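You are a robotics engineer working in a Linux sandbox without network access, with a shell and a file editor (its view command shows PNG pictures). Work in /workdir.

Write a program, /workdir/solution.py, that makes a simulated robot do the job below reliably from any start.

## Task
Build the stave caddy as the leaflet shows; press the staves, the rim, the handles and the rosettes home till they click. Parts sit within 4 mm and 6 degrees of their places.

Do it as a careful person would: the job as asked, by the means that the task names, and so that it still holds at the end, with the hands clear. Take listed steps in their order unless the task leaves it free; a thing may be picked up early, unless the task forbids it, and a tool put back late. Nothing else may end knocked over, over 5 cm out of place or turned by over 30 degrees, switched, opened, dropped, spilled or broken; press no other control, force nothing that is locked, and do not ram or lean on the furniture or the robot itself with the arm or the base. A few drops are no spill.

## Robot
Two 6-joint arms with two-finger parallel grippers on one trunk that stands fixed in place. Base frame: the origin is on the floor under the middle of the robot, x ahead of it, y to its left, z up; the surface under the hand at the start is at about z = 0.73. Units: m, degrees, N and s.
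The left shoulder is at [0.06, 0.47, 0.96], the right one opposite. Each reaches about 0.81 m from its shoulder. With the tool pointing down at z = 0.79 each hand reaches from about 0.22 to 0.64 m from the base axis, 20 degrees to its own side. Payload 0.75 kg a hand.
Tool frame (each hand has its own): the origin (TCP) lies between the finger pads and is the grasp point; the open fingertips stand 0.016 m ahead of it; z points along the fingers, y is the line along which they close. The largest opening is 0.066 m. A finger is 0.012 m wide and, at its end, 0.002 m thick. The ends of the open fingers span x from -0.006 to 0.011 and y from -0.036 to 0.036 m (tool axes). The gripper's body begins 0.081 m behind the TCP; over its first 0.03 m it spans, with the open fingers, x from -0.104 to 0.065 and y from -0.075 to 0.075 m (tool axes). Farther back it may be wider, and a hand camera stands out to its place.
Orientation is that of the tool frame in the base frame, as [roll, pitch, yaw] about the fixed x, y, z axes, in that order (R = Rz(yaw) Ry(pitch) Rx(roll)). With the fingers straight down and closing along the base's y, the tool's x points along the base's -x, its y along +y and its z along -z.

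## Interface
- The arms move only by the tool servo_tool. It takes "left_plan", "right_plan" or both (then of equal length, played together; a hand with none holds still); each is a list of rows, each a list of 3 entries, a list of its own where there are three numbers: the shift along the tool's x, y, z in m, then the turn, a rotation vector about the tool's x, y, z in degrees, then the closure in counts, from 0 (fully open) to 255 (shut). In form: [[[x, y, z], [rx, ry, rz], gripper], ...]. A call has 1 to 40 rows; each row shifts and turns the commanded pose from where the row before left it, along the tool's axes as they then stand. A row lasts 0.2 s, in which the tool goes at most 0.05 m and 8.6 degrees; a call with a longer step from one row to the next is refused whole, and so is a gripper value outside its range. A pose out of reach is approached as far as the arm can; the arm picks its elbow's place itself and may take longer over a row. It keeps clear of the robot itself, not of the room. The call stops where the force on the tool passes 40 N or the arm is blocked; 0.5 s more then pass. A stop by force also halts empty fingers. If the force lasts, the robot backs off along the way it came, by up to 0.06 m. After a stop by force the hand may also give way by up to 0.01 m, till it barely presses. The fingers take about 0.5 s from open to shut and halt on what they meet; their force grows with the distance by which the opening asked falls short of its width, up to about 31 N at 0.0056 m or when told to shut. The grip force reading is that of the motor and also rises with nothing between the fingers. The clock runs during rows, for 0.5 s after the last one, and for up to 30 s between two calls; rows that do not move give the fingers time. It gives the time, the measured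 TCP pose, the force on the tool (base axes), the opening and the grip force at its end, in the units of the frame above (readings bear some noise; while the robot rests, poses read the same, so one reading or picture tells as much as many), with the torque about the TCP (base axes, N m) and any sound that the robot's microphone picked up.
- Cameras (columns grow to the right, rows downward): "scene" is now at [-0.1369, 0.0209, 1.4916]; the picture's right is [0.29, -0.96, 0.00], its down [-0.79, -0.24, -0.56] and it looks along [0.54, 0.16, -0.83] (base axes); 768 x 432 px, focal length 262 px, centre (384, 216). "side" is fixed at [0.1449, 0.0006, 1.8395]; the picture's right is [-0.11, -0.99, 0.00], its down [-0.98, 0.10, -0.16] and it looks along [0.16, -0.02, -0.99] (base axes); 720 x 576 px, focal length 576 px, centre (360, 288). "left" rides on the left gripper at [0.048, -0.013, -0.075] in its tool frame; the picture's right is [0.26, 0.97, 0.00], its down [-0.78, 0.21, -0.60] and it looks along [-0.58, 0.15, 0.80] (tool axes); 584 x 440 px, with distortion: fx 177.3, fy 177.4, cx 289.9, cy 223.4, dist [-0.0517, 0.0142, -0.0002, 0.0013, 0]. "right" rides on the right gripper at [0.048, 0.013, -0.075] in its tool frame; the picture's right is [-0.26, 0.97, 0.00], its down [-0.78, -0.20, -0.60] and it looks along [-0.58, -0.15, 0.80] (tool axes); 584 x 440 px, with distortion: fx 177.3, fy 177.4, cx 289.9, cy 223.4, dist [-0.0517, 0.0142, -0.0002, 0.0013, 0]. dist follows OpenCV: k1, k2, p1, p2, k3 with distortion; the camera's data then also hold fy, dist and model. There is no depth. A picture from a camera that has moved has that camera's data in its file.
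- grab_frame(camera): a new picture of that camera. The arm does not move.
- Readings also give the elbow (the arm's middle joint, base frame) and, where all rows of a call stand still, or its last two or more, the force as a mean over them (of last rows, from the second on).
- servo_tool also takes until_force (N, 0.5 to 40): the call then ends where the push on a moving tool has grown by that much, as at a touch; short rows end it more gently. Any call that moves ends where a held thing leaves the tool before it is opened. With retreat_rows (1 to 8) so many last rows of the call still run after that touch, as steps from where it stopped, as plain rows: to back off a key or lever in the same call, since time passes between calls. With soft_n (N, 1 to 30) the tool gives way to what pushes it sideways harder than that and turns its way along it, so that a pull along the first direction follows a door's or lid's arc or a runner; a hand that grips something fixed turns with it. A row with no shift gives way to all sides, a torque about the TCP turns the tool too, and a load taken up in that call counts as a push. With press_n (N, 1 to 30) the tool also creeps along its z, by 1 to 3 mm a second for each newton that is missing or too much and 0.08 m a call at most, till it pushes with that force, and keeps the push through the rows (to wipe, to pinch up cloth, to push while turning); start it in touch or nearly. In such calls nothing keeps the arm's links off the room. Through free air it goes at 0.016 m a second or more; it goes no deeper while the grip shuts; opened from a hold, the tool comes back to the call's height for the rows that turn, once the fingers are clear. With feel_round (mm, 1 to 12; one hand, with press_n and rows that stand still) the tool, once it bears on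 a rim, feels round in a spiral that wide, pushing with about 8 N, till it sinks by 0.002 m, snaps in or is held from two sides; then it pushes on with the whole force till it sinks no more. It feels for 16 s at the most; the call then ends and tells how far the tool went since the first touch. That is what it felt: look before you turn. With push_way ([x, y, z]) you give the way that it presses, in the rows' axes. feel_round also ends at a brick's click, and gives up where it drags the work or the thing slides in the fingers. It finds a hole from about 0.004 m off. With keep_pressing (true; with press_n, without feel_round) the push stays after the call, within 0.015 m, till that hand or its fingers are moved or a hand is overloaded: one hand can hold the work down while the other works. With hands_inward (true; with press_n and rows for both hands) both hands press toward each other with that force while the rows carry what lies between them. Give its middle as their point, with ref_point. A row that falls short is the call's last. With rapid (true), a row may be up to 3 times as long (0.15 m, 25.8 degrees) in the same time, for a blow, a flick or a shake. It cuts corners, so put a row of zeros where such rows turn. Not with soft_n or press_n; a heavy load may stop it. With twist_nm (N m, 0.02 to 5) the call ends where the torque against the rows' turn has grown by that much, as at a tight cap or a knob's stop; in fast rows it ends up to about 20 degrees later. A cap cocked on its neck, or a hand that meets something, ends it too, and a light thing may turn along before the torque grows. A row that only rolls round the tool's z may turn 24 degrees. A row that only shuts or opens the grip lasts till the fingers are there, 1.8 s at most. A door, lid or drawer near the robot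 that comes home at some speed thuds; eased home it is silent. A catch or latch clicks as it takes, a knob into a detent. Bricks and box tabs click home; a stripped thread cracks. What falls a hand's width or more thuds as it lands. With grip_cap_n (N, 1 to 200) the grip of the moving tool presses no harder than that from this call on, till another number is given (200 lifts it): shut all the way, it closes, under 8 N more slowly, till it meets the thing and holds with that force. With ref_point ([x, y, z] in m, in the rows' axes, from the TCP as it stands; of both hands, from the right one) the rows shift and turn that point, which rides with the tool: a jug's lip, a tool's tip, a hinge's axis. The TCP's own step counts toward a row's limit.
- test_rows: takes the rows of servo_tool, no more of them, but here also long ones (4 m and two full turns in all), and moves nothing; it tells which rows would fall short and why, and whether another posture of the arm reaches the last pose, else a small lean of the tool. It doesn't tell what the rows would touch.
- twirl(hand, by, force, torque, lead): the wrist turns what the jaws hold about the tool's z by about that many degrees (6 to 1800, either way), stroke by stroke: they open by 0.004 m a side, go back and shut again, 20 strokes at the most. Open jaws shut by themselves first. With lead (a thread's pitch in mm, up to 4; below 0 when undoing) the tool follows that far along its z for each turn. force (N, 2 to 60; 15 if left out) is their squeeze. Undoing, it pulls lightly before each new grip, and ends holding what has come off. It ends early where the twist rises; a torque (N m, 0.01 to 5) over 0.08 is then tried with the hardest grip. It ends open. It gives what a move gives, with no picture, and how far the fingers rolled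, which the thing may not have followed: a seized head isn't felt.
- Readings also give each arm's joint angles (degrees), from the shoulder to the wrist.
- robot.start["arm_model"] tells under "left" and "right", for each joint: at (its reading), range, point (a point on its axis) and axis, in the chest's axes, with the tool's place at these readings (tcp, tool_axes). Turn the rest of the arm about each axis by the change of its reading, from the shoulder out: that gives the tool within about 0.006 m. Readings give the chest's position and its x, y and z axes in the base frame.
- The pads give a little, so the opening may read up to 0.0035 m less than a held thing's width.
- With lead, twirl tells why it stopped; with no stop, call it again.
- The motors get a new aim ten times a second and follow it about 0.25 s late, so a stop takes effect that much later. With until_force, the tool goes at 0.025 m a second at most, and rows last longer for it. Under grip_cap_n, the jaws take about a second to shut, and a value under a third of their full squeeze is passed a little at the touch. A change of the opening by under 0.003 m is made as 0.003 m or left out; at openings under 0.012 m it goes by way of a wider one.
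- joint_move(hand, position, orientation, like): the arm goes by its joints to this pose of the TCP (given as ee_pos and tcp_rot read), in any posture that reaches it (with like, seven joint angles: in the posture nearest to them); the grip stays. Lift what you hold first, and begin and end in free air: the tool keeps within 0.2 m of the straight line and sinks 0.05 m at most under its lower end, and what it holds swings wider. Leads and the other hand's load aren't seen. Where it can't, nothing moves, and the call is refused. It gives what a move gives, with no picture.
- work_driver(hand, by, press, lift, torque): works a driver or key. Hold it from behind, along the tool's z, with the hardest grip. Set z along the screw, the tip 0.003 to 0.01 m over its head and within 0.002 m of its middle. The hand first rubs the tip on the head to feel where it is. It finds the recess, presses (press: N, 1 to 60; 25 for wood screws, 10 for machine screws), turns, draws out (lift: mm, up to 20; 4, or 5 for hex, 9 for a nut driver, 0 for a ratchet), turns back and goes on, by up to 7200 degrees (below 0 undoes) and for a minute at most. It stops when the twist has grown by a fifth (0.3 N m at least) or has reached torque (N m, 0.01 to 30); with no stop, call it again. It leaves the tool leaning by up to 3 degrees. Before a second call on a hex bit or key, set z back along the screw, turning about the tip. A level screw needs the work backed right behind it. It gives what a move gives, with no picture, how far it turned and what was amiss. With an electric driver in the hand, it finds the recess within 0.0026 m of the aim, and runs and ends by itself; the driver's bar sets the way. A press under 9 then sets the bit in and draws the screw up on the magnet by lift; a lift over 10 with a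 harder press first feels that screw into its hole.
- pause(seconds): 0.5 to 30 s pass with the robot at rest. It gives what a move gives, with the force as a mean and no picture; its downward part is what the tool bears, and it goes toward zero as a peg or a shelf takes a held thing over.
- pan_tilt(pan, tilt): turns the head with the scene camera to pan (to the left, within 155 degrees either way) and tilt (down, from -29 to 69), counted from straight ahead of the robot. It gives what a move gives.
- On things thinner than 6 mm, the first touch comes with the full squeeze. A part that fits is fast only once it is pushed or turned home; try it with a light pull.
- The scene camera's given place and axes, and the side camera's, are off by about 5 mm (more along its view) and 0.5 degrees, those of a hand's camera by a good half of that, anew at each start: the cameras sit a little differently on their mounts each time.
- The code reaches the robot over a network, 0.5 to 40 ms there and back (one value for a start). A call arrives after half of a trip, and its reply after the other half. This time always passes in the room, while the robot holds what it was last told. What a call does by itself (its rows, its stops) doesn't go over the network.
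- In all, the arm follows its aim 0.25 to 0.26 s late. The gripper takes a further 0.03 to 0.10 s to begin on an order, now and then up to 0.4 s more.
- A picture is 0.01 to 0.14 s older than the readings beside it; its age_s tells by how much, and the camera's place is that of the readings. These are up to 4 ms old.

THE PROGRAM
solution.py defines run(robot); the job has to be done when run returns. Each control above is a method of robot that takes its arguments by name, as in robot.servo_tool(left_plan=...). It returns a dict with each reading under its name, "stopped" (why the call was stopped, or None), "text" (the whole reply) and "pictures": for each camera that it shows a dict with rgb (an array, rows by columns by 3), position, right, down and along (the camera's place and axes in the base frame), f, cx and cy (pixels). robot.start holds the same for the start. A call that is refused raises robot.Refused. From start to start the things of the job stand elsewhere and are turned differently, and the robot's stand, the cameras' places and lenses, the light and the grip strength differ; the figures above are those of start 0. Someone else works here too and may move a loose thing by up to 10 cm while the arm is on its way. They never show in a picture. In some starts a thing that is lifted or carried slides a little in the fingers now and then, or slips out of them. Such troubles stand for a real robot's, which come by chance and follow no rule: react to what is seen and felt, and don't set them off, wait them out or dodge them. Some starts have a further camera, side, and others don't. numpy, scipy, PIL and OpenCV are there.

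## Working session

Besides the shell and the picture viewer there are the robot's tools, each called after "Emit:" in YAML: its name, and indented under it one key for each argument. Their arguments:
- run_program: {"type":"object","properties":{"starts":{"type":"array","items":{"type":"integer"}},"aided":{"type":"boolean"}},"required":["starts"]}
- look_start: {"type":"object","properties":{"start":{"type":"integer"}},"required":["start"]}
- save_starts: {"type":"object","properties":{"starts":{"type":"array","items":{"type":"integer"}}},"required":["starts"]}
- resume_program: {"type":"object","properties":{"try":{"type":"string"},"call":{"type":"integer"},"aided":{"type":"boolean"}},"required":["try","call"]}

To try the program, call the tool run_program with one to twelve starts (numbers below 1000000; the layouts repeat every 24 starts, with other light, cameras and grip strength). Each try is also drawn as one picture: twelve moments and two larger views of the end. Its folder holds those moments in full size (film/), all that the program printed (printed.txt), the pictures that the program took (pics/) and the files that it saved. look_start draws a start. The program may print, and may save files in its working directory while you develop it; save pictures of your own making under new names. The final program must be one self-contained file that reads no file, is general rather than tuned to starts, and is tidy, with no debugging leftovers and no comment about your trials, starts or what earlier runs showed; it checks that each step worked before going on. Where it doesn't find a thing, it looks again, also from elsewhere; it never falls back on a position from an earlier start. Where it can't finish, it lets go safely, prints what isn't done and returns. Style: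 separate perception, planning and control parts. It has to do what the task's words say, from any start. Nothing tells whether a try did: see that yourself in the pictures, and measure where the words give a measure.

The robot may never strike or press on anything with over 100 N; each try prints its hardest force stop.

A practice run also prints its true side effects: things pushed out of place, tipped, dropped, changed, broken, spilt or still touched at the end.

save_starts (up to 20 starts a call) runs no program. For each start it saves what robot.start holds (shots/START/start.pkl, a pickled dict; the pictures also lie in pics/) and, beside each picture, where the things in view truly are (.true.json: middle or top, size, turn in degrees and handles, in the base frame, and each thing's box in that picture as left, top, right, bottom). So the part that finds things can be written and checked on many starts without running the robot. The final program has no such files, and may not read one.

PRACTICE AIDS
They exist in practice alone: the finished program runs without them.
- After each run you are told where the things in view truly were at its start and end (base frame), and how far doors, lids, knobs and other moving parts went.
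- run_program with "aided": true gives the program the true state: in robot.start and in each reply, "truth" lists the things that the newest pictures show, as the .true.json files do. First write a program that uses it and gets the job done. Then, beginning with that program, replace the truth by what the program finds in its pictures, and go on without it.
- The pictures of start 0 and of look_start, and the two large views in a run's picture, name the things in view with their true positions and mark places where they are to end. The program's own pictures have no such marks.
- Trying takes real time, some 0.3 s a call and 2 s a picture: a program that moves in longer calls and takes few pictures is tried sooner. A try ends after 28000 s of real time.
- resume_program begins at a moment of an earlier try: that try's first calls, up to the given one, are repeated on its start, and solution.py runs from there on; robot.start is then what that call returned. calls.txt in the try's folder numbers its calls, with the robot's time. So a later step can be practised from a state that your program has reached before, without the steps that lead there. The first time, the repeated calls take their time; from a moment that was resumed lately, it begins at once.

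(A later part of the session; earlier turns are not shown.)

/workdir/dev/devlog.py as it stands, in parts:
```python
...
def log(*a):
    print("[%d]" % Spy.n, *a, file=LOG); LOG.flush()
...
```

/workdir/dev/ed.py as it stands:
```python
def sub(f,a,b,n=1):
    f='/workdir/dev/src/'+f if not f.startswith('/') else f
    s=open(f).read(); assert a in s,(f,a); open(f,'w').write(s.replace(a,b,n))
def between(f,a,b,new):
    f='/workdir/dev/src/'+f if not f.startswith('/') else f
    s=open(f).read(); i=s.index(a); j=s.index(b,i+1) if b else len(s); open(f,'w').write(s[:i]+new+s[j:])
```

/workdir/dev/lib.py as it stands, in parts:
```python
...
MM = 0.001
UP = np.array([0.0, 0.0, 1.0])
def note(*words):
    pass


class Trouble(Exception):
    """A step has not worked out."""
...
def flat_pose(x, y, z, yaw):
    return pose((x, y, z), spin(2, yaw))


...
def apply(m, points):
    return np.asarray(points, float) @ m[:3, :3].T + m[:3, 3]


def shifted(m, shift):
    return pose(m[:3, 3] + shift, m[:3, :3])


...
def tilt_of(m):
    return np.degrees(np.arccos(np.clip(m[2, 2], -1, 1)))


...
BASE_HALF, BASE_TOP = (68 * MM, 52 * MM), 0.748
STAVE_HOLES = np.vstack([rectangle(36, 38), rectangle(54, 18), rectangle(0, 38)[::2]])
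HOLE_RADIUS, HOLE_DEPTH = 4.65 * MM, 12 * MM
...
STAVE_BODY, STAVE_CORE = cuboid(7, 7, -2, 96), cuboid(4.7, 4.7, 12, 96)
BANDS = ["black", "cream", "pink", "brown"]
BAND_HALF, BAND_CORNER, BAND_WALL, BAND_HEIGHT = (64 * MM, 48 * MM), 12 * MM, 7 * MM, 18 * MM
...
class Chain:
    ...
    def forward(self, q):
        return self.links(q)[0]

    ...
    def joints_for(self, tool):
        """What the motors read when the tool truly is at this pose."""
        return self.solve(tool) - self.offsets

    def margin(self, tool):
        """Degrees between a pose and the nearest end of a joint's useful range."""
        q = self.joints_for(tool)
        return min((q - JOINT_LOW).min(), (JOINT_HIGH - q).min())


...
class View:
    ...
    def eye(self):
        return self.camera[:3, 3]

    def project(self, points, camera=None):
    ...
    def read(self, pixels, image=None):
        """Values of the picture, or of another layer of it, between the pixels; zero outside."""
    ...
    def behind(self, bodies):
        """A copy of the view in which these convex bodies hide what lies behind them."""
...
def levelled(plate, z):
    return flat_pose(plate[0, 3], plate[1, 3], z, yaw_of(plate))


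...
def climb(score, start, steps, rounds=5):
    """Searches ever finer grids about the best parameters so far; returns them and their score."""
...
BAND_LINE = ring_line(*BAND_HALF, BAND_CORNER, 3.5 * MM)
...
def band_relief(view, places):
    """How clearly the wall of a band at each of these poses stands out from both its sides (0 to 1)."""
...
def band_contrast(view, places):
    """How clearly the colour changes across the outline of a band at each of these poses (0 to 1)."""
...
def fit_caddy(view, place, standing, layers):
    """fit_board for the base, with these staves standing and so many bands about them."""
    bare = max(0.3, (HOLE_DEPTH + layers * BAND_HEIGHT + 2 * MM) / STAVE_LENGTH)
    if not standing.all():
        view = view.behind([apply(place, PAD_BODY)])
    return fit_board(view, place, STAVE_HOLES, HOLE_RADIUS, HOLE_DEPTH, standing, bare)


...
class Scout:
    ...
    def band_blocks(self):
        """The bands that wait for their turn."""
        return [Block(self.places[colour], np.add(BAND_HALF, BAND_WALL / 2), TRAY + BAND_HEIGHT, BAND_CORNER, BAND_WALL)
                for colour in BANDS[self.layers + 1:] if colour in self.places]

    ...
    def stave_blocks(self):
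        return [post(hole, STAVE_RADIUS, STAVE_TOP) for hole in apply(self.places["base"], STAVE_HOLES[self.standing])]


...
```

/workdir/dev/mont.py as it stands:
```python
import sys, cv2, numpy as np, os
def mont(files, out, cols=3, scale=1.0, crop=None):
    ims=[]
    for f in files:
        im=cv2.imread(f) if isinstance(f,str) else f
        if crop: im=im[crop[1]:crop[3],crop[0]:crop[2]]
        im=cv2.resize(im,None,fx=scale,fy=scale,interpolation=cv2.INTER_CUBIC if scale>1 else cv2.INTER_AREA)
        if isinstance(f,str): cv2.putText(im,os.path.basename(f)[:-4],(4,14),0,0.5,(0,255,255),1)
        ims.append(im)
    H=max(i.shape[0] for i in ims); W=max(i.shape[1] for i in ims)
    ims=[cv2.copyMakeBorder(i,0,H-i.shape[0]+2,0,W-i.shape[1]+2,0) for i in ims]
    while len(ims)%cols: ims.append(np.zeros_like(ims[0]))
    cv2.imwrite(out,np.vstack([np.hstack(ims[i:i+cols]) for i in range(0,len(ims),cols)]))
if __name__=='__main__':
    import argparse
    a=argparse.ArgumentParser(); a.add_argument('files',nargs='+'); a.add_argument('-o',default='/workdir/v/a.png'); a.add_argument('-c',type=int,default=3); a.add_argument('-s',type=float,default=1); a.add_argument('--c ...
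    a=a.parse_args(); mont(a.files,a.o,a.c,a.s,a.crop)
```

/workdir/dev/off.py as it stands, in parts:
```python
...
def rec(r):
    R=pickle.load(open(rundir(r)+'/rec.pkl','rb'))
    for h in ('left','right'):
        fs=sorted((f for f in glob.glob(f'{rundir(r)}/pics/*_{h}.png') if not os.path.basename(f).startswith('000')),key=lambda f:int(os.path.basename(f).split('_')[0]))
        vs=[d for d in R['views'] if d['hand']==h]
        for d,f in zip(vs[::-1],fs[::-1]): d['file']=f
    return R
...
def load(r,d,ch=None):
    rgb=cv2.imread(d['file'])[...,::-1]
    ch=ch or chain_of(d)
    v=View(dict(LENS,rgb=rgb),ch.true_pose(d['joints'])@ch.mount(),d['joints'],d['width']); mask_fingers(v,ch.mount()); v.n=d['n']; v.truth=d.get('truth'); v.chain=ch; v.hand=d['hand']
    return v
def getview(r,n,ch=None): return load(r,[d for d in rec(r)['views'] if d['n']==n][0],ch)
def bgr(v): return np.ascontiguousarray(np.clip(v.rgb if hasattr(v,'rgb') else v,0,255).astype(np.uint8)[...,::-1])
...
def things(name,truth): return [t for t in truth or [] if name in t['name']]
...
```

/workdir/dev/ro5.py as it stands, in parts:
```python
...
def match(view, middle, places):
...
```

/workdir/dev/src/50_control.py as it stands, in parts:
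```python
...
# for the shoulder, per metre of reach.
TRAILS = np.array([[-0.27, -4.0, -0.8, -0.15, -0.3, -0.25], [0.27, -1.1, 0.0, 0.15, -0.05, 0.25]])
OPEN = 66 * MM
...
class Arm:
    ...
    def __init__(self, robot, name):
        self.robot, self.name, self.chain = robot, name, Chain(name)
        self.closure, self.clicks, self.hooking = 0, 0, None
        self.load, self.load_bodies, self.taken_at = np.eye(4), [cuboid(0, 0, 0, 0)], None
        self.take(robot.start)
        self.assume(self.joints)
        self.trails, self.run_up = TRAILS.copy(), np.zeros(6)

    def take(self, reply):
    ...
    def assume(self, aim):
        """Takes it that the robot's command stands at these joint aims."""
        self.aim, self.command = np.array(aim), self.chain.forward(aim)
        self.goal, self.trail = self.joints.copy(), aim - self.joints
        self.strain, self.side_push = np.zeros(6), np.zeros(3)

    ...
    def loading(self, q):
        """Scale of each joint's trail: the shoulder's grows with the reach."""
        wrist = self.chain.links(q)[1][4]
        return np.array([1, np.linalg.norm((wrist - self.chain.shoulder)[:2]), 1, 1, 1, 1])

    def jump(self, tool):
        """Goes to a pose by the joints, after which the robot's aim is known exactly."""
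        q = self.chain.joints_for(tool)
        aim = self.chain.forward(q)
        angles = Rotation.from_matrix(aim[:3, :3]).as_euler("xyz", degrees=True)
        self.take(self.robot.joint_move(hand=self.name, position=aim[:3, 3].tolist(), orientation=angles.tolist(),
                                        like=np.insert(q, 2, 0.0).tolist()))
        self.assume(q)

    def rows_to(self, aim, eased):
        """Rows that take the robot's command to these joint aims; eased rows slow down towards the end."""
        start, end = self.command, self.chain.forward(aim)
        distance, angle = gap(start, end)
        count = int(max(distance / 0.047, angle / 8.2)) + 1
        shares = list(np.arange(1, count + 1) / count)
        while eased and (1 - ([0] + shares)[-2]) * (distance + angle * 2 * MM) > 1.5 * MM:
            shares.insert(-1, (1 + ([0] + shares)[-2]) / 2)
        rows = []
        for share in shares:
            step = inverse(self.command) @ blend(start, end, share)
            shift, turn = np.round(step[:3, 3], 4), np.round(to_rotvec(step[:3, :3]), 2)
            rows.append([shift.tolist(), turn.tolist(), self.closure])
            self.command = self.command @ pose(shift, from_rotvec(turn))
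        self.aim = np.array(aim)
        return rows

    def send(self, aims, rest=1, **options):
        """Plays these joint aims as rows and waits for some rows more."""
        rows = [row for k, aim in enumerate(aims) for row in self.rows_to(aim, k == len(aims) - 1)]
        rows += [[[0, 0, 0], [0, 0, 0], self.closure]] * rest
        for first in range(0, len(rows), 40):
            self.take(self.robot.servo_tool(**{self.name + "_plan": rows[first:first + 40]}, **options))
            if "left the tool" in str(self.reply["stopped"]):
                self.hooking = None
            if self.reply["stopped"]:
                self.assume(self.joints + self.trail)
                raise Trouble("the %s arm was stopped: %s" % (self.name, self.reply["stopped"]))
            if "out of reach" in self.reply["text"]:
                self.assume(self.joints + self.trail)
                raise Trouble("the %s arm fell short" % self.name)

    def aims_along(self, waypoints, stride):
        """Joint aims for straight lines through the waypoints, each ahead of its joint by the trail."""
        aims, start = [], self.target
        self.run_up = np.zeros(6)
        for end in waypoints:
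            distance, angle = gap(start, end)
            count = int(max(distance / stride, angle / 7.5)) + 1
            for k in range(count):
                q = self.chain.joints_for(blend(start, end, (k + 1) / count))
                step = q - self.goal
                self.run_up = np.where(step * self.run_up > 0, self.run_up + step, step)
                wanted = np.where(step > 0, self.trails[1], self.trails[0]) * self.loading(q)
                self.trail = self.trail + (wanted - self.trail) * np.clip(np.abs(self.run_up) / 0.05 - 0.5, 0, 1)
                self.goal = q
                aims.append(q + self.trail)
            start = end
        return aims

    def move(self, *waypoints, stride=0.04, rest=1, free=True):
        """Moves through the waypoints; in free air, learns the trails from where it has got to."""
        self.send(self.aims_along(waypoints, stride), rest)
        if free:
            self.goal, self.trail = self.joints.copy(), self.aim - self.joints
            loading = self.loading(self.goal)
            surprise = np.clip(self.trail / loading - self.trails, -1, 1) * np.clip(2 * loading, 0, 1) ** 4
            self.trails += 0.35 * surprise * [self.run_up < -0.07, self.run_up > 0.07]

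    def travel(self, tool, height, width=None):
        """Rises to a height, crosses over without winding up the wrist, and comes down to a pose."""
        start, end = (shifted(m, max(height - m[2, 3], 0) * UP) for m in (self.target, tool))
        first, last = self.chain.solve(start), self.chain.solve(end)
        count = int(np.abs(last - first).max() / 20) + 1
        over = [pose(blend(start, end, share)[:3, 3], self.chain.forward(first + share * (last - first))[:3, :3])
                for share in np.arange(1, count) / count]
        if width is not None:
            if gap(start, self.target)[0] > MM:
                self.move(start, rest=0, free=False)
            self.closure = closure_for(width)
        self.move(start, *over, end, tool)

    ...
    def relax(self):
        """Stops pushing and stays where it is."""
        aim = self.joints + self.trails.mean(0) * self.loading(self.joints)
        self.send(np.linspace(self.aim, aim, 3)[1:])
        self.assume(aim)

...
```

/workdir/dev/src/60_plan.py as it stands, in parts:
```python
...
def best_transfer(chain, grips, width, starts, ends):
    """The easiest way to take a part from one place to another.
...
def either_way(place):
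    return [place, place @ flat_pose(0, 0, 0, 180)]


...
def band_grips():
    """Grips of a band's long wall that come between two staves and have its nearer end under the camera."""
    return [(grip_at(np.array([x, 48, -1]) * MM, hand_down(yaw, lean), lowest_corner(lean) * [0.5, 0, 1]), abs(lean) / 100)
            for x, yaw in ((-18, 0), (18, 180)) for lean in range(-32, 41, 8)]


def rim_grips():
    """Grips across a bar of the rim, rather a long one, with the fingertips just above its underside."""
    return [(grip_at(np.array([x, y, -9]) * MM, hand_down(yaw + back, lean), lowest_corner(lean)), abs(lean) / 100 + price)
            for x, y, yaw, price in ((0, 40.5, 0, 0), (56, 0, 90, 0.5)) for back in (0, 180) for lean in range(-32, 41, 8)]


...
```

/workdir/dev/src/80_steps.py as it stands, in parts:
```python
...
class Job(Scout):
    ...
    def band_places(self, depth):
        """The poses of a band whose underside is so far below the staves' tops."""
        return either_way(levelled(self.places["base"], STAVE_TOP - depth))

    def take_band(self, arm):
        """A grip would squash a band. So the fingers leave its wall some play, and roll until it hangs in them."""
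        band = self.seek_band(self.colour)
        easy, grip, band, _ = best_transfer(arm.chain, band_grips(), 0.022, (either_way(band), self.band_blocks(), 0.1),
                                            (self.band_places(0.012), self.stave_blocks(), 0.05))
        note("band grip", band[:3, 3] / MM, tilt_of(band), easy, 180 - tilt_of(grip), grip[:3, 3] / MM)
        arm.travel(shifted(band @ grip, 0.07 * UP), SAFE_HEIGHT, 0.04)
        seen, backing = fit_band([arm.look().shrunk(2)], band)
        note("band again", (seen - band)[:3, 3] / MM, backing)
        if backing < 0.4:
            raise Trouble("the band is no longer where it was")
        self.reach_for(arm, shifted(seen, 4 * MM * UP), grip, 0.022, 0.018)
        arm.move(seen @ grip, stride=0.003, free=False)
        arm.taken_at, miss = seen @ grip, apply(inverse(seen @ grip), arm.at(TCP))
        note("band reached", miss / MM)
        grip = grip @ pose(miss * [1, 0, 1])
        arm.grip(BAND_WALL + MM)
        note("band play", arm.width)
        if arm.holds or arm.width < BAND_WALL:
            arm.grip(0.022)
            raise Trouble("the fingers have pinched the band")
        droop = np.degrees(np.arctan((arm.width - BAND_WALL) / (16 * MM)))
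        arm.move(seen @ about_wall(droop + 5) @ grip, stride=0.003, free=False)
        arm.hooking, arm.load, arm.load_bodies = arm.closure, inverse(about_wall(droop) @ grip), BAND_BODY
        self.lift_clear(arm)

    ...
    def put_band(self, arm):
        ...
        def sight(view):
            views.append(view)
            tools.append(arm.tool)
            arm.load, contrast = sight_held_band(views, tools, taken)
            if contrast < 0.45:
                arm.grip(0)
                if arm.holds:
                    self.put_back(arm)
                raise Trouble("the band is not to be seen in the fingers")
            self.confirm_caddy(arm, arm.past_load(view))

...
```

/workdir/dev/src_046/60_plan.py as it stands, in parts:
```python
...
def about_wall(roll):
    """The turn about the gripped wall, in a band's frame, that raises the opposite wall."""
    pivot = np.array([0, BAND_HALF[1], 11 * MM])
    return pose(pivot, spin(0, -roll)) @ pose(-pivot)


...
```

```bash
cd /workdir/dev; grep -H "TRUTH" ../runs/0[45]*/log.txt | grep -v "True True" | cut -c1-200; cat > /tmp/t4.py <<'E'
from off import *
ims=[]
for r in ('050_start37','046_start25','046_start46','050_start24'):
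    d=[d for d in rec(r)['views'] if d['hand']=='left'][-1]; v=load(r,d)
    b=[t for t in things('base',d['truth'])][0]
    u=v.project(np.array(b['centre'])+[0,0,0.04]).astype(int)
    im=bgr(v)[max(u[1]-110,0):u[1]+110,max(u[0]-130,0):u[0]+130]
    ims.append(cv2.resize(im,(650,550),interpolation=cv2.INTER_CUBIC)); print(r,d['n'])
cv2.imwrite('/workdir/v/a.png',np.vstack([np.hstack(ims[:2]),np.hstack(ims[2:])]))
E
./py /tmp/t4.py
```

```text
../runs/040_start12/log.txt:[533] TRUTH False False [([0.507, -0.052, 0.757], -85.0, 0), ([0.508, -0.049, 0.775], 96.0, 0)]
../runs/040_start12/log.txt:[582] TRUTH False False [([0.507, -0.052, 0.757], -85.0, 0), ([0.508, -0.049, 0.775], 96.0, 0)]
../runs/040_start12/log.txt:[631] TRUTH False False [([0.507, -0.052, 0.757], -85.0, 0), ([0.508, -0.049, 0.775], 96.0, 0)]
../runs/040_start12/log.txt:[680] TRUTH False False [([0.507, -0.052, 0.757], -85.0, 0), ([0.508, -0.049, 0.775], 96.0, 0)]
../runs/040_start13/log.txt:[491] TRUTH False False [([0.355, -0.017, 0.757], -9.0, 0)]
../runs/040_start13/log.txt:[522] TRUTH True False [([0.355, -0.017, 0.757], -9.0, 0), ([0.356, -0.016, 0.817], 172.0, 12)]
../runs/040_start15/log.txt:[397] TRUTH False False [([0.361, -0.013, 0.806], -13.0, 39)]
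../runs/040_start19/log.txt:[436] TRUTH False False [([0.358, -0.008, 0.757], 168.0, 0)]
../runs/040_start19/log.txt:[522] TRUTH False True [([0.358, -0.008, 0.757], 168.0, 0), ([0.359, -0.008, 0.775], 169.0, 0), ([0.359, -0.007, 0.793], 169.0, 0)]
../runs/040_start20/log.txt:[498] TRUTH False False [([0.317, -0.027, 0.757], -176.0, 0)]
../runs/040_start20/log.txt:[590] TRUTH False True [([0.317, -0.027, 0.757], -176.0, 0), ([0.317, -0.025, 0.775], -176.0, 0), ([0.316, -0.027, 0.793], -176.0, 0)]
../runs/040_start21/log.txt:[476] TRUTH False False [([0.356, -0.011, 0.757], -7.0, 0), ([0.364, -0.011, 0.808], -7.0, 30)]
../runs/041_start21/log.txt:[453] TRUTH False [([0.367, -0.012, 0.803], -7.0, 34)]
../runs/042_start21/log.txt:[453] TRUTH True [([0.355, -0.01, 0.757], -6.0, 0)]
../runs/042_start21/log.txt:[495] TRUTH True [([0.351, -0.009, 0.775], -3.0, 0)]
../runs/042_start21/log.txt:[535] TRUTH False [([0.356, -0.008, 0.817], 176.0, 22)]
../runs/043_start12/log.txt:[560] TRUTH False False [([0.318, -0.017, 0.829], -22.0, 19)]
../runs/043_start16/log.txt:[607] TRUTH False False [([0.324, -0.039, 0.793], -13.0, 0)]
../runs/043_start2/log.txt:[422] TRUTH False False [([0.312, -0.024, 0.805], -10.0, 39)]
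../runs/043_start22/log.txt:[486] TRUTH False False []
../runs/043_start3/log.txt:[381] TRUTH False False []
../runs/043_start3/log.txt:[463] TRUTH False False [([0.312, 0.014, 0.775], -16.0, 0)]
../runs/043_start4/log.txt:[483] TRUTH False False [([0.347, -0.016, 0.823], 172.0, 20)]
../runs/043_start7/log.txt:[444] TRUTH False False [([0.301, -0.009, 0.806], -13.0, 38)]
../runs/045_start21/log.txt:[505] TRUTH False False [([0.366, -0.012, 0.817], 175.0, 22)]
../runs/046_start25/log.txt:[502] TRUTH False False [([0.316, 0.002, 0.757], 169.0, 0)]
../runs/046_start25/log.txt:[539] TRUTH False False [([0.318, 0.003, 0.821], 169.0, 14)]
../runs/046_start46/log.txt:[409] TRUTH False False []
../runs/046_start46/log.txt:[436] TRUTH False False []
../runs/046_start46/log.txt:[460] TRUTH False False []
../runs/046_start46/log.txt:[494] TRUTH False False [([0.302, -0.026, 0.821], 172.0, 16)]
../runs/050_start24/log.txt:[454] TRUTH True False [([0.301, -0.025, 0.765], -15.0, 8)]
../runs/050_start29/log.txt:[494] TRUTH False False []
../runs/050_start29/log.txt:[519] TRUTH False False []
../runs/050_start29/log.txt:[654] TRUTH False False [([0.351, -0.021, 0.793], 173.0, 0)]
../runs/050_start32/log.txt:[451] TRUTH False False [([0.31, 0.01, 0.775], -17.0, 0)]
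../runs/050_start33/log.txt:[474] TRUTH False False [([0.402, -0.032, 0.793], 171.0, 0)]
../runs/050_start35/log.txt:[486] TRUTH False False [([0.305, -0.024, 0.757], -10.0, 0)]
../runs/050_start37/log.txt:[499] TRUTH True False [([0.348, -0.05, 0.806], 165.0, 38)]
../runs/050_start44/log.txt:[442] TRUTH False False [([0.294, -0.029, 0.757], 170.0, 0)]
../runs/050_start44/log.txt:[535] TRUTH False False [([0.295, -0.029, 0.793], 169.0, 0)]
050_start37 499
046_start25 539
046_start46 494
050_start24 454
```

View /workdir/v/a.png

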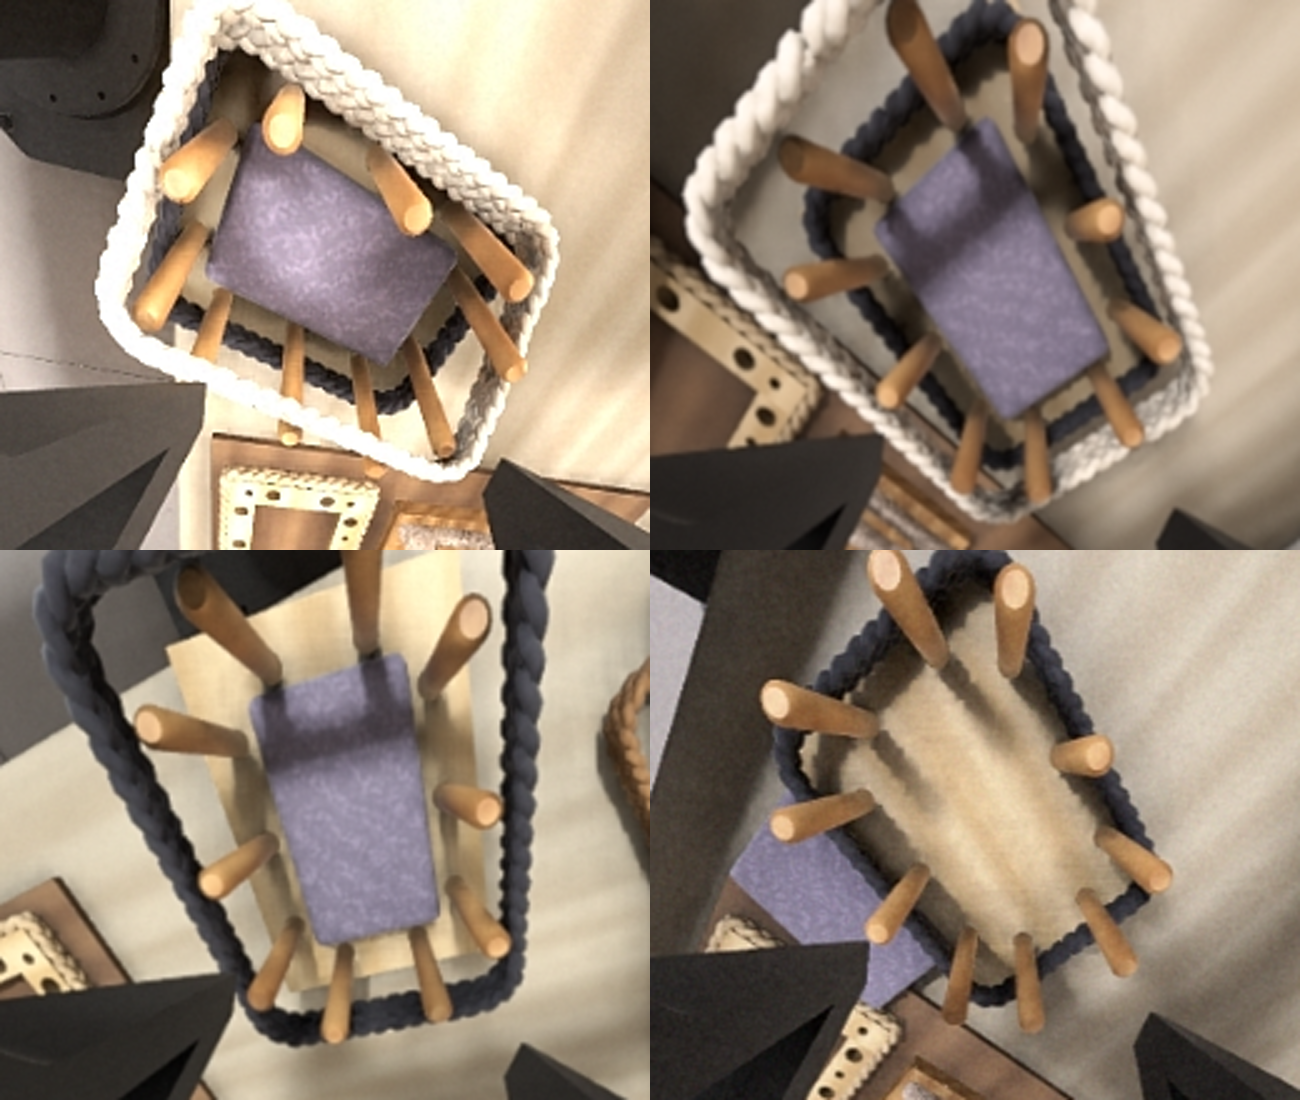

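```bash
cd /workdir/dev; cat > /tmp/e.py <<'E'
from ed import *
C='50_control.py'
sub(C,"TRAILS = np.array([[-0.27, -4.0, -0.8, -0.15, -0.3, -0.25], [0.27, -1.1, 0.0, 0.15, -0.05, 0.25]])",
"""TRAILS = np.array([[-0.28, -4.05, -0.85, -0.08, -0.12, -0.23], [0.28, -0.95, -0.18, 0.12, 0.0, 0.24]])
TRAIL_SPREAD = np.array([0.3, 0.55, 0.5, 0.35, 0.45, 0.35])
AIM_LOW, AIM_HIGH = np.array([[-174, -100, 16, -174, -100, -174], [174, 69.5, 176, 174, 125.5, 174]])""")
sub(C,"        self.trails, self.run_up = TRAILS.copy(), np.zeros(6)\n","        self.trails, self.run_up, self.adrift = TRAILS.copy(), np.zeros(6), True\n")
sub(C,'''        q = self.chain.joints_for(tool)
        aim = self.chain.forward(q)
''','''        q = self.at_rest(self.chain.joints_for(tool))
        aim = self.chain.forward(q)
''')
sub(C,'''        self.assume(q)

    def rows_to''','''        self.assume(q)
        self.adrift = False

    def rows_to''')
sub(C,'''    def jump(self, tool):''','''    def at_rest(self, q):
        """The aims that hold the joints at q."""
        return q + self.trails.mean(0) * self.loading(q)

    def jump(self, tool):''')
sub(C,'''        start, end = self.command, self.chain.forward(aim)
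''','''        aim = np.clip(aim, AIM_LOW, AIM_HIGH)
        start, end = self.command, self.chain.forward(aim)
''')
sub(C,"        self.aim = np.array(aim)\n        return rows","        self.aim = aim\n        return rows")
between(C,'''            if self.reply["stopped"]:
''','''    def aims_along''','''            if self.reply["stopped"] or "out of reach" in self.reply["text"]:
                self.assume(self.joints + self.trail)
                self.adrift = True
                raise Trouble("the %s arm was stopped: %s" % (self.name, self.reply["stopped"] or "out of reach"))

''')
sub(C,'''            self.trails += 0.35 * surprise * [self.run_up < -0.07, self.run_up > 0.07]
''','''            self.trails += 0.35 * surprise * [self.run_up < -0.07, self.run_up > 0.07]
            self.adrift |= (np.abs(self.trails - TRAILS) > 1.4 * TRAIL_SPREAD).any()
            self.trails = np.clip(self.trails, TRAILS - TRAIL_SPREAD, TRAILS + TRAIL_SPREAD)
''')
sub(C,'''        start, end = (shifted(m, max(height - m[2, 3], 0) * UP) for m in (self.target, tool))
''','''        start, end = (shifted(m, max(height - m[2, 3], 0) * UP) for m in (self.target, tool))
        if self.adrift:
            note("RESYNC", self.name, (self.trails - TRAILS).ravel())
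            self.move(start, free=False)
            with contextlib.suppress(self.robot.Refused):
                self.jump(start)
''')
sub(C,"        aim = self.joints + self.trails.mean(0) * self.loading(self.joints)\n","        aim = self.at_rest(self.joints)\n")
S='80_steps.py'
sub(S,'''        easy, grip, band, _ = best_transfer(arm.chain, band_grips(), 0.022, (either_way(band), self.band_blocks(), 0.1),
                                            (self.band_places(0.012), self.stave_blocks(), 0.05))
''','''        easy, grip, band, _ = plan_hooking(arm.chain, band, self.band_blocks(), (self.band_places(0.012), self.stave_blocks(), 0.05))
''')
sub(S,"contrast < 0.45","contrast < 0.55")
sub('60_plan.py','''def rim_grips():''','''def plan_hooking(chain, band, blocks, ends):
    """best_transfer for a band, with reach left for rolling the hand about the gripped wall."""
    def plan(place):
        grips = [(grip, price - min(chain.margin(place @ about_wall(12) @ grip), 0) / 10) for grip, price in band_grips()]
        return best_transfer(chain, grips, 0.022, ([place], blocks, 0.1), ends)

    return max(map(plan, either_way(band)), key=lambda found: found[0])


def rim_grips():''')
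E
./py /tmp/e.py && ./build.sh && cat > /tmp/bs.py <<'E'
from off import *
import re
D=[]
for d in sorted(glob.glob('/workdir/runs/04[0-9]_*')+glob.glob('/workdir/runs/050_*')):
    if not os.path.exists(d+'/rec.pkl'): continue
    for l in open(d+'/log.txt'):
        m=re.match(r'\[(\d+)\] band on \[(.*)\]',l)
        if not m: continue
        n=int(m.group(1)); layers=len(m.group(2).split())-1
        R=rec(d); vs=[x for x in R['views'] if x['hand']=='left' and x['n']<=n]
        if not vs or not vs[-1].get('truth') or 'file' not in vs[-1]: continue
        x=vs[-1]; v=load(d,x); b=things('base',x['truth'])
        if not b: continue
        b=b[0]; g=flat_pose(*b['centre'][:2],BASE_TOP,b['yaw'])
        base,backing,_=fit_caddy(v,g,np.ones(10,bool),layers)
        on=[t for t in things('band',x['truth']) if np.linalg.norm(np.subtract(t['centre'][:2],b['centre'][:2]))<0.04]
        top=max(on,key=lambda t:t['centre'][2]) if len(on)>layers else None
        kind='absent' if top is None else 'good' if top['tilt']<4 and top['centre'][2]<BASE_TOP+(layers+1)*BAND_HEIGHT else 'hung'
        D.append((d,x['n'],layers,levelled(base,BASE_TOP),backing,kind,top,b))
pickle.dump(D,open('/tmp/bs.pkl','wb'))
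import collections; print(collections.Counter((x[5],x[2]) for x in D)); print(sorted(round(x[4],2) for x in D)[:12]); print([x[6] for x in D if x[5]=='hung'][0])
E
./py /tmp/bs.py
```

```text
Counter({('good', 0): 24, ('absent', 2): 22, ('good', 2): 22, ('good', 1): 22, ('good', 3): 19, ('absent', 0): 14, ('absent', 3): 8, ('hung', 0): 7, ('absent', 1): 6, ('hung', 1): 5, ('hung', 2): 4, ('hung', 3): 2})
[np.float64(0.31), np.float64(0.38), np.float64(0.38), np.float64(0.54), np.float64(0.56), np.float64(0.69), np.float64(0.7), np.float64(0.7), np.float64(0.71), np.float64(0.71), np.float64(0.71), np.float64(0.72)]
{'name': 'plaited band', 'centre': [0.358, -0.01, 0.811], 'size': [0.135, 0.103, 0.018], 'yaw': 168.0, 'tilt': 0, 'foot_top_z': [0.802, 0.82]}
```

```bash
cd /workdir/dev; cat > /tmp/bs2.py <<'E'
from off import *
D=pickle.load(open('/tmp/bs.pkl','rb'))
def colour_map(view, colour):
    red, green, blue = np.moveaxis(cv2.GaussianBlur(view.rgb + 10, (0, 0), 1),-1,0)
    brown = (red > 1.5 * blue) & (red * blue < 1.17 * green ** 2)
    return (np.select([brown, red + blue - 2 * green > 21, green < 120], ["brown", "pink", "black"], "cream")==colour).astype(np.float32)
def tint(view,places,cm):
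    axes, origins = np.swapaxes(places[..., :3, :3], -1, -2), places[..., None, :3, 3]
    px=view.project((BAND_LINE[0]+(BAND_HEIGHT-4*MM)*UP)@axes+origins)
    sh=view.read(px,view.free)>0.99
    return (view.read(px,cm)*sh).sum(-1)/np.maximum(sh.sum(-1),20)
def poses(base,tr):
    R=Rotation.from_euler('xy',tr[:,3:5],degrees=True).as_matrix()
    P=np.tile(np.eye(4),(len(tr),1,1)); P[:,:3,:3]=R; P[:,:3,3]=tr[:,:3]*MM-R[:,:,2]*BAND_HEIGHT/2
    return base@P
def job(x):
    d,n,layers,base,backing,kind,top,b=x
    v=getview(d,n)
    v=v.behind([apply(base, STAVE_CORE + hole - HOLE_DEPTH * UP) for hole in STAVE_HOLES])
    cm=colour_map(v,BANDS[layers])
    def parts(tr):
        P=poses(base,tr); return band_contrast(v,P),tint(v,P,cm),band_relief(v,P)
    def score(tr):
        P=poses(base,tr); return band_contrast(v,P)*(0.5+0.5*tint(v,P,cm))
    t0=time.time()
    seat=np.array([(x,y,9+18*layers+z,0,0) for x in (-2,-1,0,1,2) for y in (-2,-1,0,1,2) for z in (-2,0,2)],float)
    s=score(seat); seat=seat[s.argmax()]
    tr=np.array([(x,y,h-48*abs(np.sin(np.radians(r)))-64*abs(np.sin(np.radians(p))),r,p) for x in range(-9,10,3) for y in range(-12,13,3) for h in (88,92,96) for r in range(-40,41,8) for p in range(-21,22,7)])
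    tr=tr[tr[:,2]>9+18*layers+4]
    sc=np.concatenate([score(c) for c in np.array_split(tr,10)])
    best,bs=climb(score,tr[sc.argmax()],(1.5,1.5,2,3,3),4)
    tl=tilt_of(poses(base,best[None])[0])
    return '%s %s L%d cad %.2f seat %.2f %s hung %.2f %s %s tilt %.0f | %s %.1fs'%(kind,os.path.basename(d)+':%d'%n,layers,backing,s.max(),np.ravel(parts(seat[None])),bs,np.ravel(parts(best[None])),best.round(0),tl,(round(top['centre'][2]*1000-748),top['tilt']) if top else '',time.time()-t0)
from multiprocessing import Pool
sel=[x for x in D if x[5]=='hung']+[x for x in D if x[5]=='good'][::3]+[x for x in D if x[5]=='absent'][::3]
with Pool(2) as p:
    for r in p.imap(job,sel): print(r)
E
./py /tmp/bs2.py
```

```text
hung 040_start19:548 L2 cad 0.89 seat 0.54 [0.67 0.61 0.63] hung 0.51 [0.63 0.62 0.49] [ -4.   0.  51. -20. -10.] tilt 22 | (63, 0) 1.3s
hung 040_start20:614 L2 cad 0.84 seat 0.48 [0.61 0.6  0.51] hung 0.55 [0.63 0.75 0.43] [ 7.  2. 52. 22. 16.] tilt 27 | (63, 0) 1.3s
hung 043_start12:558 L3 cad 0.76 seat 0.43 [0.6  0.44 0.54] hung 0.59 [0.7  0.7  0.74] [ 4.  1. 68.  3. 21.] tilt 21 | (81, 19) 0.6s
hung 043_start12:560 L3 cad 0.73 seat 0.43 [0.55 0.59 0.57] hung 0.56 [0.66 0.71 0.62] [ 4. -2. 69. -0. 21.] tilt 21 | (81, 19) 0.6s
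hung 043_start2:420 L0 cad 0.77 seat 0.29 [0.36 0.6  0.28] hung 0.72 [0.72 1.   0.42] [ -0. -12.  57.  38.  -1.] tilt 38 | (57, 39) 1.4s
hung 043_start2:422 L0 cad 0.79 seat 0.21 [0.3  0.42 0.3 ] hung 0.71 [0.71 1.   0.54] [ -1. -13.  56.  38.  -1.] tilt 38 | (57, 39) 1.4s
hung 043_start4:481 L0 cad 0.84 seat 0.30 [0.4  0.49 0.37] hung 0.71 [0.71 1.   0.68] [ 0. -3. 75. 19.  0.] tilt 19 | (75, 20) 1.4s
hung 043_start4:483 L0 cad 0.80 seat 0.24 [0.32 0.48 0.3 ] hung 0.71 [0.71 1.   0.73] [ 0. -3. 75. 20.  1.] tilt 21 | (75, 20) 1.4s
hung 043_start7:442 L1 cad 0.79 seat 0.39 [0.47 0.69 0.51] hung 0.66 [0.66 1.   0.45] [ -0.  12.  58. -38.  -1.] tilt 38 | (58, 38) 1.3s
hung 043_start7:444 L1 cad 0.76 seat 0.35 [0.41 0.72 0.43] hung 0.61 [0.61 1.   0.39] [ -0.  12.  57. -37.  -2.] tilt 37 | (58, 38) 1.3s
hung 045_start21:503 L2 cad 0.70 seat 0.42 [0.5  0.68 0.43] hung 0.71 [0.71 1.   0.45] [11. -0. 68. -2. 22.] tilt 22 | (69, 22) 1.2s
hung 045_start21:505 L2 cad 0.74 seat 0.35 [0.43 0.65 0.49] hung 0.73 [0.73 1.   0.6 ] [11.  0. 68. -2. 23.] tilt 23 | (69, 22) 1.1s
hung 046_start25:537 L1 cad 0.76 seat 0.39 [0.45 0.72 0.47] hung 0.55 [0.56 0.96 0.47] [ 3. -4. 67. -6. 13.] tilt 14 | (73, 14) 1.6s
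hung 046_start25:539 L1 cad 0.79 seat 0.39 [0.42 0.86 0.46] hung 0.56 [0.58 0.96 0.55] [ -1.  -2.  65. -11.  14.] tilt 17 | (73, 14) 1.5s
hung 046_start46:492 L0 cad 0.82 seat 0.16 [0.29 0.08 0.31] hung 0.72 [0.72 1.   0.79] [ 2.  0. 74.  2. 16.] tilt 16 | (73, 16) 1.3s
hung 046_start46:494 L0 cad 0.86 seat 0.16 [0.3  0.05 0.29] hung 0.73 [0.73 1.   0.66] [ 2.  0. 75.  2. 16.] tilt 17 | (73, 16) 1.5s
hung 050_start24:454 L0 cad 0.87 seat 0.54 [0.54 1.   0.56] hung 0.50 [0.52 0.91 0.43] [-10.   8.  31. -37. -16.] tilt 40 | (17, 8) 1.4s
hung 050_start37:499 L1 cad 0.83 seat 0.53 [0.53 0.99 0.48] hung 0.73 [0.73 1.   0.35] [  0. -12.  56.  37.   2.] tilt 37 | (58, 38) 1.4s
good 040_start19:518 L2 cad 0.81 seat 0.65 [0.66 0.98 0.54] hung 0.55 [0.61 0.8  0.51] [ -4.   3.  51. -24.  -9.] tilt 26 | (45, 0) 1.1s
good 043_start12:504 L1 cad 0.85 seat 0.62 [0.62 1.   0.62] hung 0.47 [0.52 0.83 0.44] [  0.   0.  55. -32.  -9.] tilt 33 | (27, 0) 1.4s
good 043_start16:560 L1 cad 0.75 seat 0.63 [0.63 1.   0.54] hung 0.48 [0.5  0.95 0.33] [-2. -2. 53. 13. 21.] tilt 25 | (27, 0) 1.3s
good 043_start3:411 L0 cad 0.82 seat 0.64 [0.64 1.   0.58] hung 0.51 [0.55 0.87 0.35] [ -9.   4.  30. -41. -18.] tilt 45 | (9, 0) 1.4s
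good 043_start3:536 L3 cad 0.84 seat 0.71 [0.71 1.   0.57] hung 0.63 [0.67 0.9  0.52] [ 12.   2.  72. -22.  -1.] tilt 22 | (63, 0) 0.5s
good 045_start21:471 L1 cad 0.87 seat 0.52 [0.52 0.99 0.56] hung 0.43 [0.49 0.77 0.3 ] [  8. -10.  42.  31.  20.] tilt 36 | (27, 0) 1.7s
good 046_start26:457 L1 cad 0.87 seat 0.57 [0.57 1.   0.55] hung 0.49 [0.51 0.95 0.41] [ 4. -4. 51. 17. 22.] tilt 27 | (27, 0) 1.3s
good 046_start28:427 L0 cad 0.75 seat 0.63 [0.63 1.   0.52] hung 0.55 [0.56 0.95 0.32] [  2.   2.  30. -37. -24.] tilt 43 | (9, 0) 1.6s
good 046_start28:518 L3 cad 0.83 seat 0.74 [0.74 1.   0.66] hung 0.72 [0.72 1.   0.69] [-4.  1. 65. -3. -6.] tilt 7 | (63, 0) 0.5s
good 046_start30:451 L2 cad 0.69 seat 0.68 [0.68 1.   0.58] hung 0.56 [0.58 0.92 0.48] [ -3.   3.  51. -16. -19.] tilt 25 | (45, 0) 1.2s
good 046_start31:435 L1 cad 0.81 seat 0.50 [0.51 0.99 0.59] hung 0.43 [0.52 0.67 0.33] [  5.   1.  42. -43.  19.] tilt 46 | (27, 0) 1.3s
good 046_start34:411 L0 cad 0.82 seat 0.64 [0.64 1.   0.57] hung 0.47 [0.49 0.89 0.32] [-8. -2. 32. 37. 17.] tilt 40 | (9, 0) 1.4s
good 046_start34:515 L3 cad 0.86 seat 0.73 [0.73 1.   0.67] hung 0.67 [0.68 0.99 0.63] [ 1.  0. 64.  8.  6.] tilt 11 | (63, 0) 0.6s
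good 046_start36:540 L2 cad 0.77 seat 0.69 [0.7  0.99 0.59] hung 0.60 [0.62 0.94 0.46] [ -2.   2.  53. -18. -12.] tilt 22 | (45, 0) 1.2s
good 046_start38:468 L1 cad 0.80 seat 0.55 [0.55 0.98 0.52] hung 0.46 [0.58 0.6  0.4 ] [ 2. -1. 37. 39. 13.] tilt 40 | (27, 0) 1.3s
good 050_start27:400 L0 cad 0.88 seat 0.64 [0.64 0.98 0.65] hung 0.41 [0.48 0.73 0.31] [ -9.  -6.  37.  39. -13.] tilt 40 | (9, 0) 1.4s
good 050_start27:499 L3 cad 0.87 seat 0.75 [0.75 1.   0.58] hung 0.65 [0.66 0.97 0.44] [ 8. -5. 71. 25.  3.] tilt 25 | (63, 0) 0.5s
good 050_start29:617 L2 cad 0.77 seat 0.67 [0.67 1.   0.57] hung 0.56 [0.6  0.87 0.44] [ -4.   3.  57.  -8. -21.] tilt 22 | (45, 0) 1.1s
good 050_start32:421 L1 cad 0.71 seat 0.65 [0.66 1.   0.57] hung 0.51 [0.55 0.83 0.44] [  8.   4.  44. -33.  21.] tilt 39 | (27, 0) 1.3s
good 050_start33:383 L0 cad 0.84 seat 0.65 [0.65 1.   0.52] hung 0.50 [0.54 0.85 0.22] [ -5.   1.  37. -41. -12.] tilt 43 | (9, 0) 1.3s
good 050_start33:447 L2 cad 0.82 seat 0.69 [0.69 1.   0.46] hung 0.57 [0.61 0.89 0.27] [ -6.   0.  52. -14. -21.] tilt 25 | (45, 0) 1.2s
good 050_start35:523 L1 cad 0.86 seat 0.56 [0.56 0.99 0.53] hung 0.39 [0.48 0.62 0.35] [ -6.   2.  38.  40. -21.] tilt 44 | (27, 0) 1.6s
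good 050_start37:464 L0 cad 0.86 seat 0.67 [0.67 1.   0.46] hung 0.48 [0.52 0.83 0.33] [  5.  -3.  39. -31. -20.] tilt 36 | (9, 0) 1.3s
good 050_start39:485 L2 cad 0.90 seat 0.71 [0.71 1.   0.64] hung 0.62 [0.63 0.95 0.54] [ -2.   3.  53. -16. -10.] tilt 19 | (45, 0) 1.2s
good 050_start40:514 L1 cad 0.90 seat 0.57 [0.57 1.   0.54] hung 0.49 [0.51 0.93 0.42] [ 2. -4. 47. 13. 17.] tilt 22 | (27, 0) 1.4s
good 050_start42:364 L0 cad 0.83 seat 0.63 [0.63 1.   0.52] hung 0.50 [0.54 0.85 0.32] [ 11.   7.  39. -42.  -8.] tilt 43 | (9, 0) 1.4s
good 050_start42:454 L3 cad 0.87 seat 0.72 [0.72 1.   0.55] hung 0.65 [0.66 0.97 0.52] [ 10.   4.  72. -17.   4.] tilt 18 | (63, 0) 0.7s
good 050_start43:472 L2 cad 0.77 seat 0.69 [0.69 1.   0.58] hung 0.59 [0.61 0.95 0.5 ] [ -2.   2.  54. -21.  -9.] tilt 23 | (45, 0) 1.2s
good 050_start44:475 L1 cad 0.80 seat 0.53 [0.53 1.   0.61] hung 0.41 [0.49 0.67 0.36] [  8.   0.  33. -40.  17.] tilt 43 | (27, 0) 1.4s
absent 040_start12:446 L2 cad 0.86 seat 0.20 [0.39 0.   0.18] hung 0.32 [0.63 0.   0.19] [ 8. 10. 56. 34. 11.] tilt 36 |  1.2s
absent 040_start12:578 L2 cad 0.86 seat 0.22 [0.44 0.   0.17] hung 0.28 [0.55 0.02 0.17] [ 5.  9. 62. 40. -2.] tilt 40 |  1.2s
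absent 040_start13:468 L2 cad 0.92 seat 0.16 [0.32 0.   0.27] hung 0.28 [0.57 0.   0.35] [  0.   3.  45. -45. -12.] tilt 46 |  1.2s
absent 040_start15:393 L2 cad 0.76 seat 0.21 [0.42 0.   0.31] hung 0.38 [0.75 0.   0.36] [  0. -12.  55.  40.   0.] tilt 40 |  1.2s
absent 040_start19:469 L2 cad 0.85 seat 0.20 [0.39 0.   0.34] hung 0.29 [0.45 0.28 0.28] [  1.  12.  48. -40.  -7.] tilt 41 |  1.2s
absent 040_start20:554 L2 cad 0.80 seat 0.24 [0.48 0.   0.42] hung 0.29 [0.45 0.29 0.29] [ -3. -12.  45.  39.   4.] tilt 40 |  1.1s
absent 043_start16:605 L3 cad 0.72 seat 0.29 [0.47 0.23 0.36] hung 0.38 [0.52 0.49 0.4 ] [ -9.  -4.  66.  13. -22.] tilt 25 |  0.5s
absent 043_start22:486 L0 cad 0.80 seat 0.16 [0.29 0.09 0.29] hung 0.30 [0.44 0.36 0.25] [-11.  -9.  34.  41.  21.] tilt 45 |  1.4s
absent 043_start3:461 L2 cad 0.82 seat 0.17 [0.34 0.   0.38] hung 0.26 [0.52 0.   0.36] [ -5.   3.  46.  40. -19.] tilt 44 |  1.2s
absent 046_start25:502 L1 cad 0.76 seat 0.34 [0.43 0.56 0.43] hung 0.43 [0.56 0.54 0.38] [ 2. -4. 35. 42. 18.] tilt 45 |  1.4s
absent 046_start46:434 L0 cad 0.84 seat 0.16 [0.3  0.08 0.32] hung 0.29 [0.43 0.37 0.33] [-5.  0. 33. 40. 20.] tilt 44 |  1.4s
absent 046_start46:460 L0 cad 0.83 seat 0.16 [0.31 0.05 0.32] hung 0.34 [0.5  0.33 0.27] [-2. -4. 33. 44. 24.] tilt 49 |  1.5s
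absent 050_start29:517 L0 cad 0.86 seat 0.15 [0.29 0.   0.24] hung 0.31 [0.47 0.31 0.2 ] [ 10.   3.  37. -43. -21.] tilt 47 |  1.4s
absent 050_start29:654 L3 cad 0.80 seat 0.27 [0.52 0.05 0.41] hung 0.36 [0.51 0.44 0.39] [ -7.  10.  66.   3. -10.] tilt 10 |  0.5s
absent 050_start33:472 L3 cad 0.83 seat 0.27 [0.55 0.   0.38] hung 0.35 [0.51 0.38 0.42] [-7.  5. 83.  8. -8.] tilt 12 |  0.5s
absent 050_start35:486 L1 cad 0.85 seat 0.29 [0.39 0.45 0.42] hung 0.34 [0.58 0.18 0.34] [ -7.   5.  35. -43. -15.] tilt 45 |  1.4s
absent 050_start44:533 L3 cad 0.81 seat 0.17 [0.34 0.   0.3 ] hung 0.26 [0.52 0.   0.41] [-12.  -3.  67.  29.  -2.] tilt 30 |  1.3s
```

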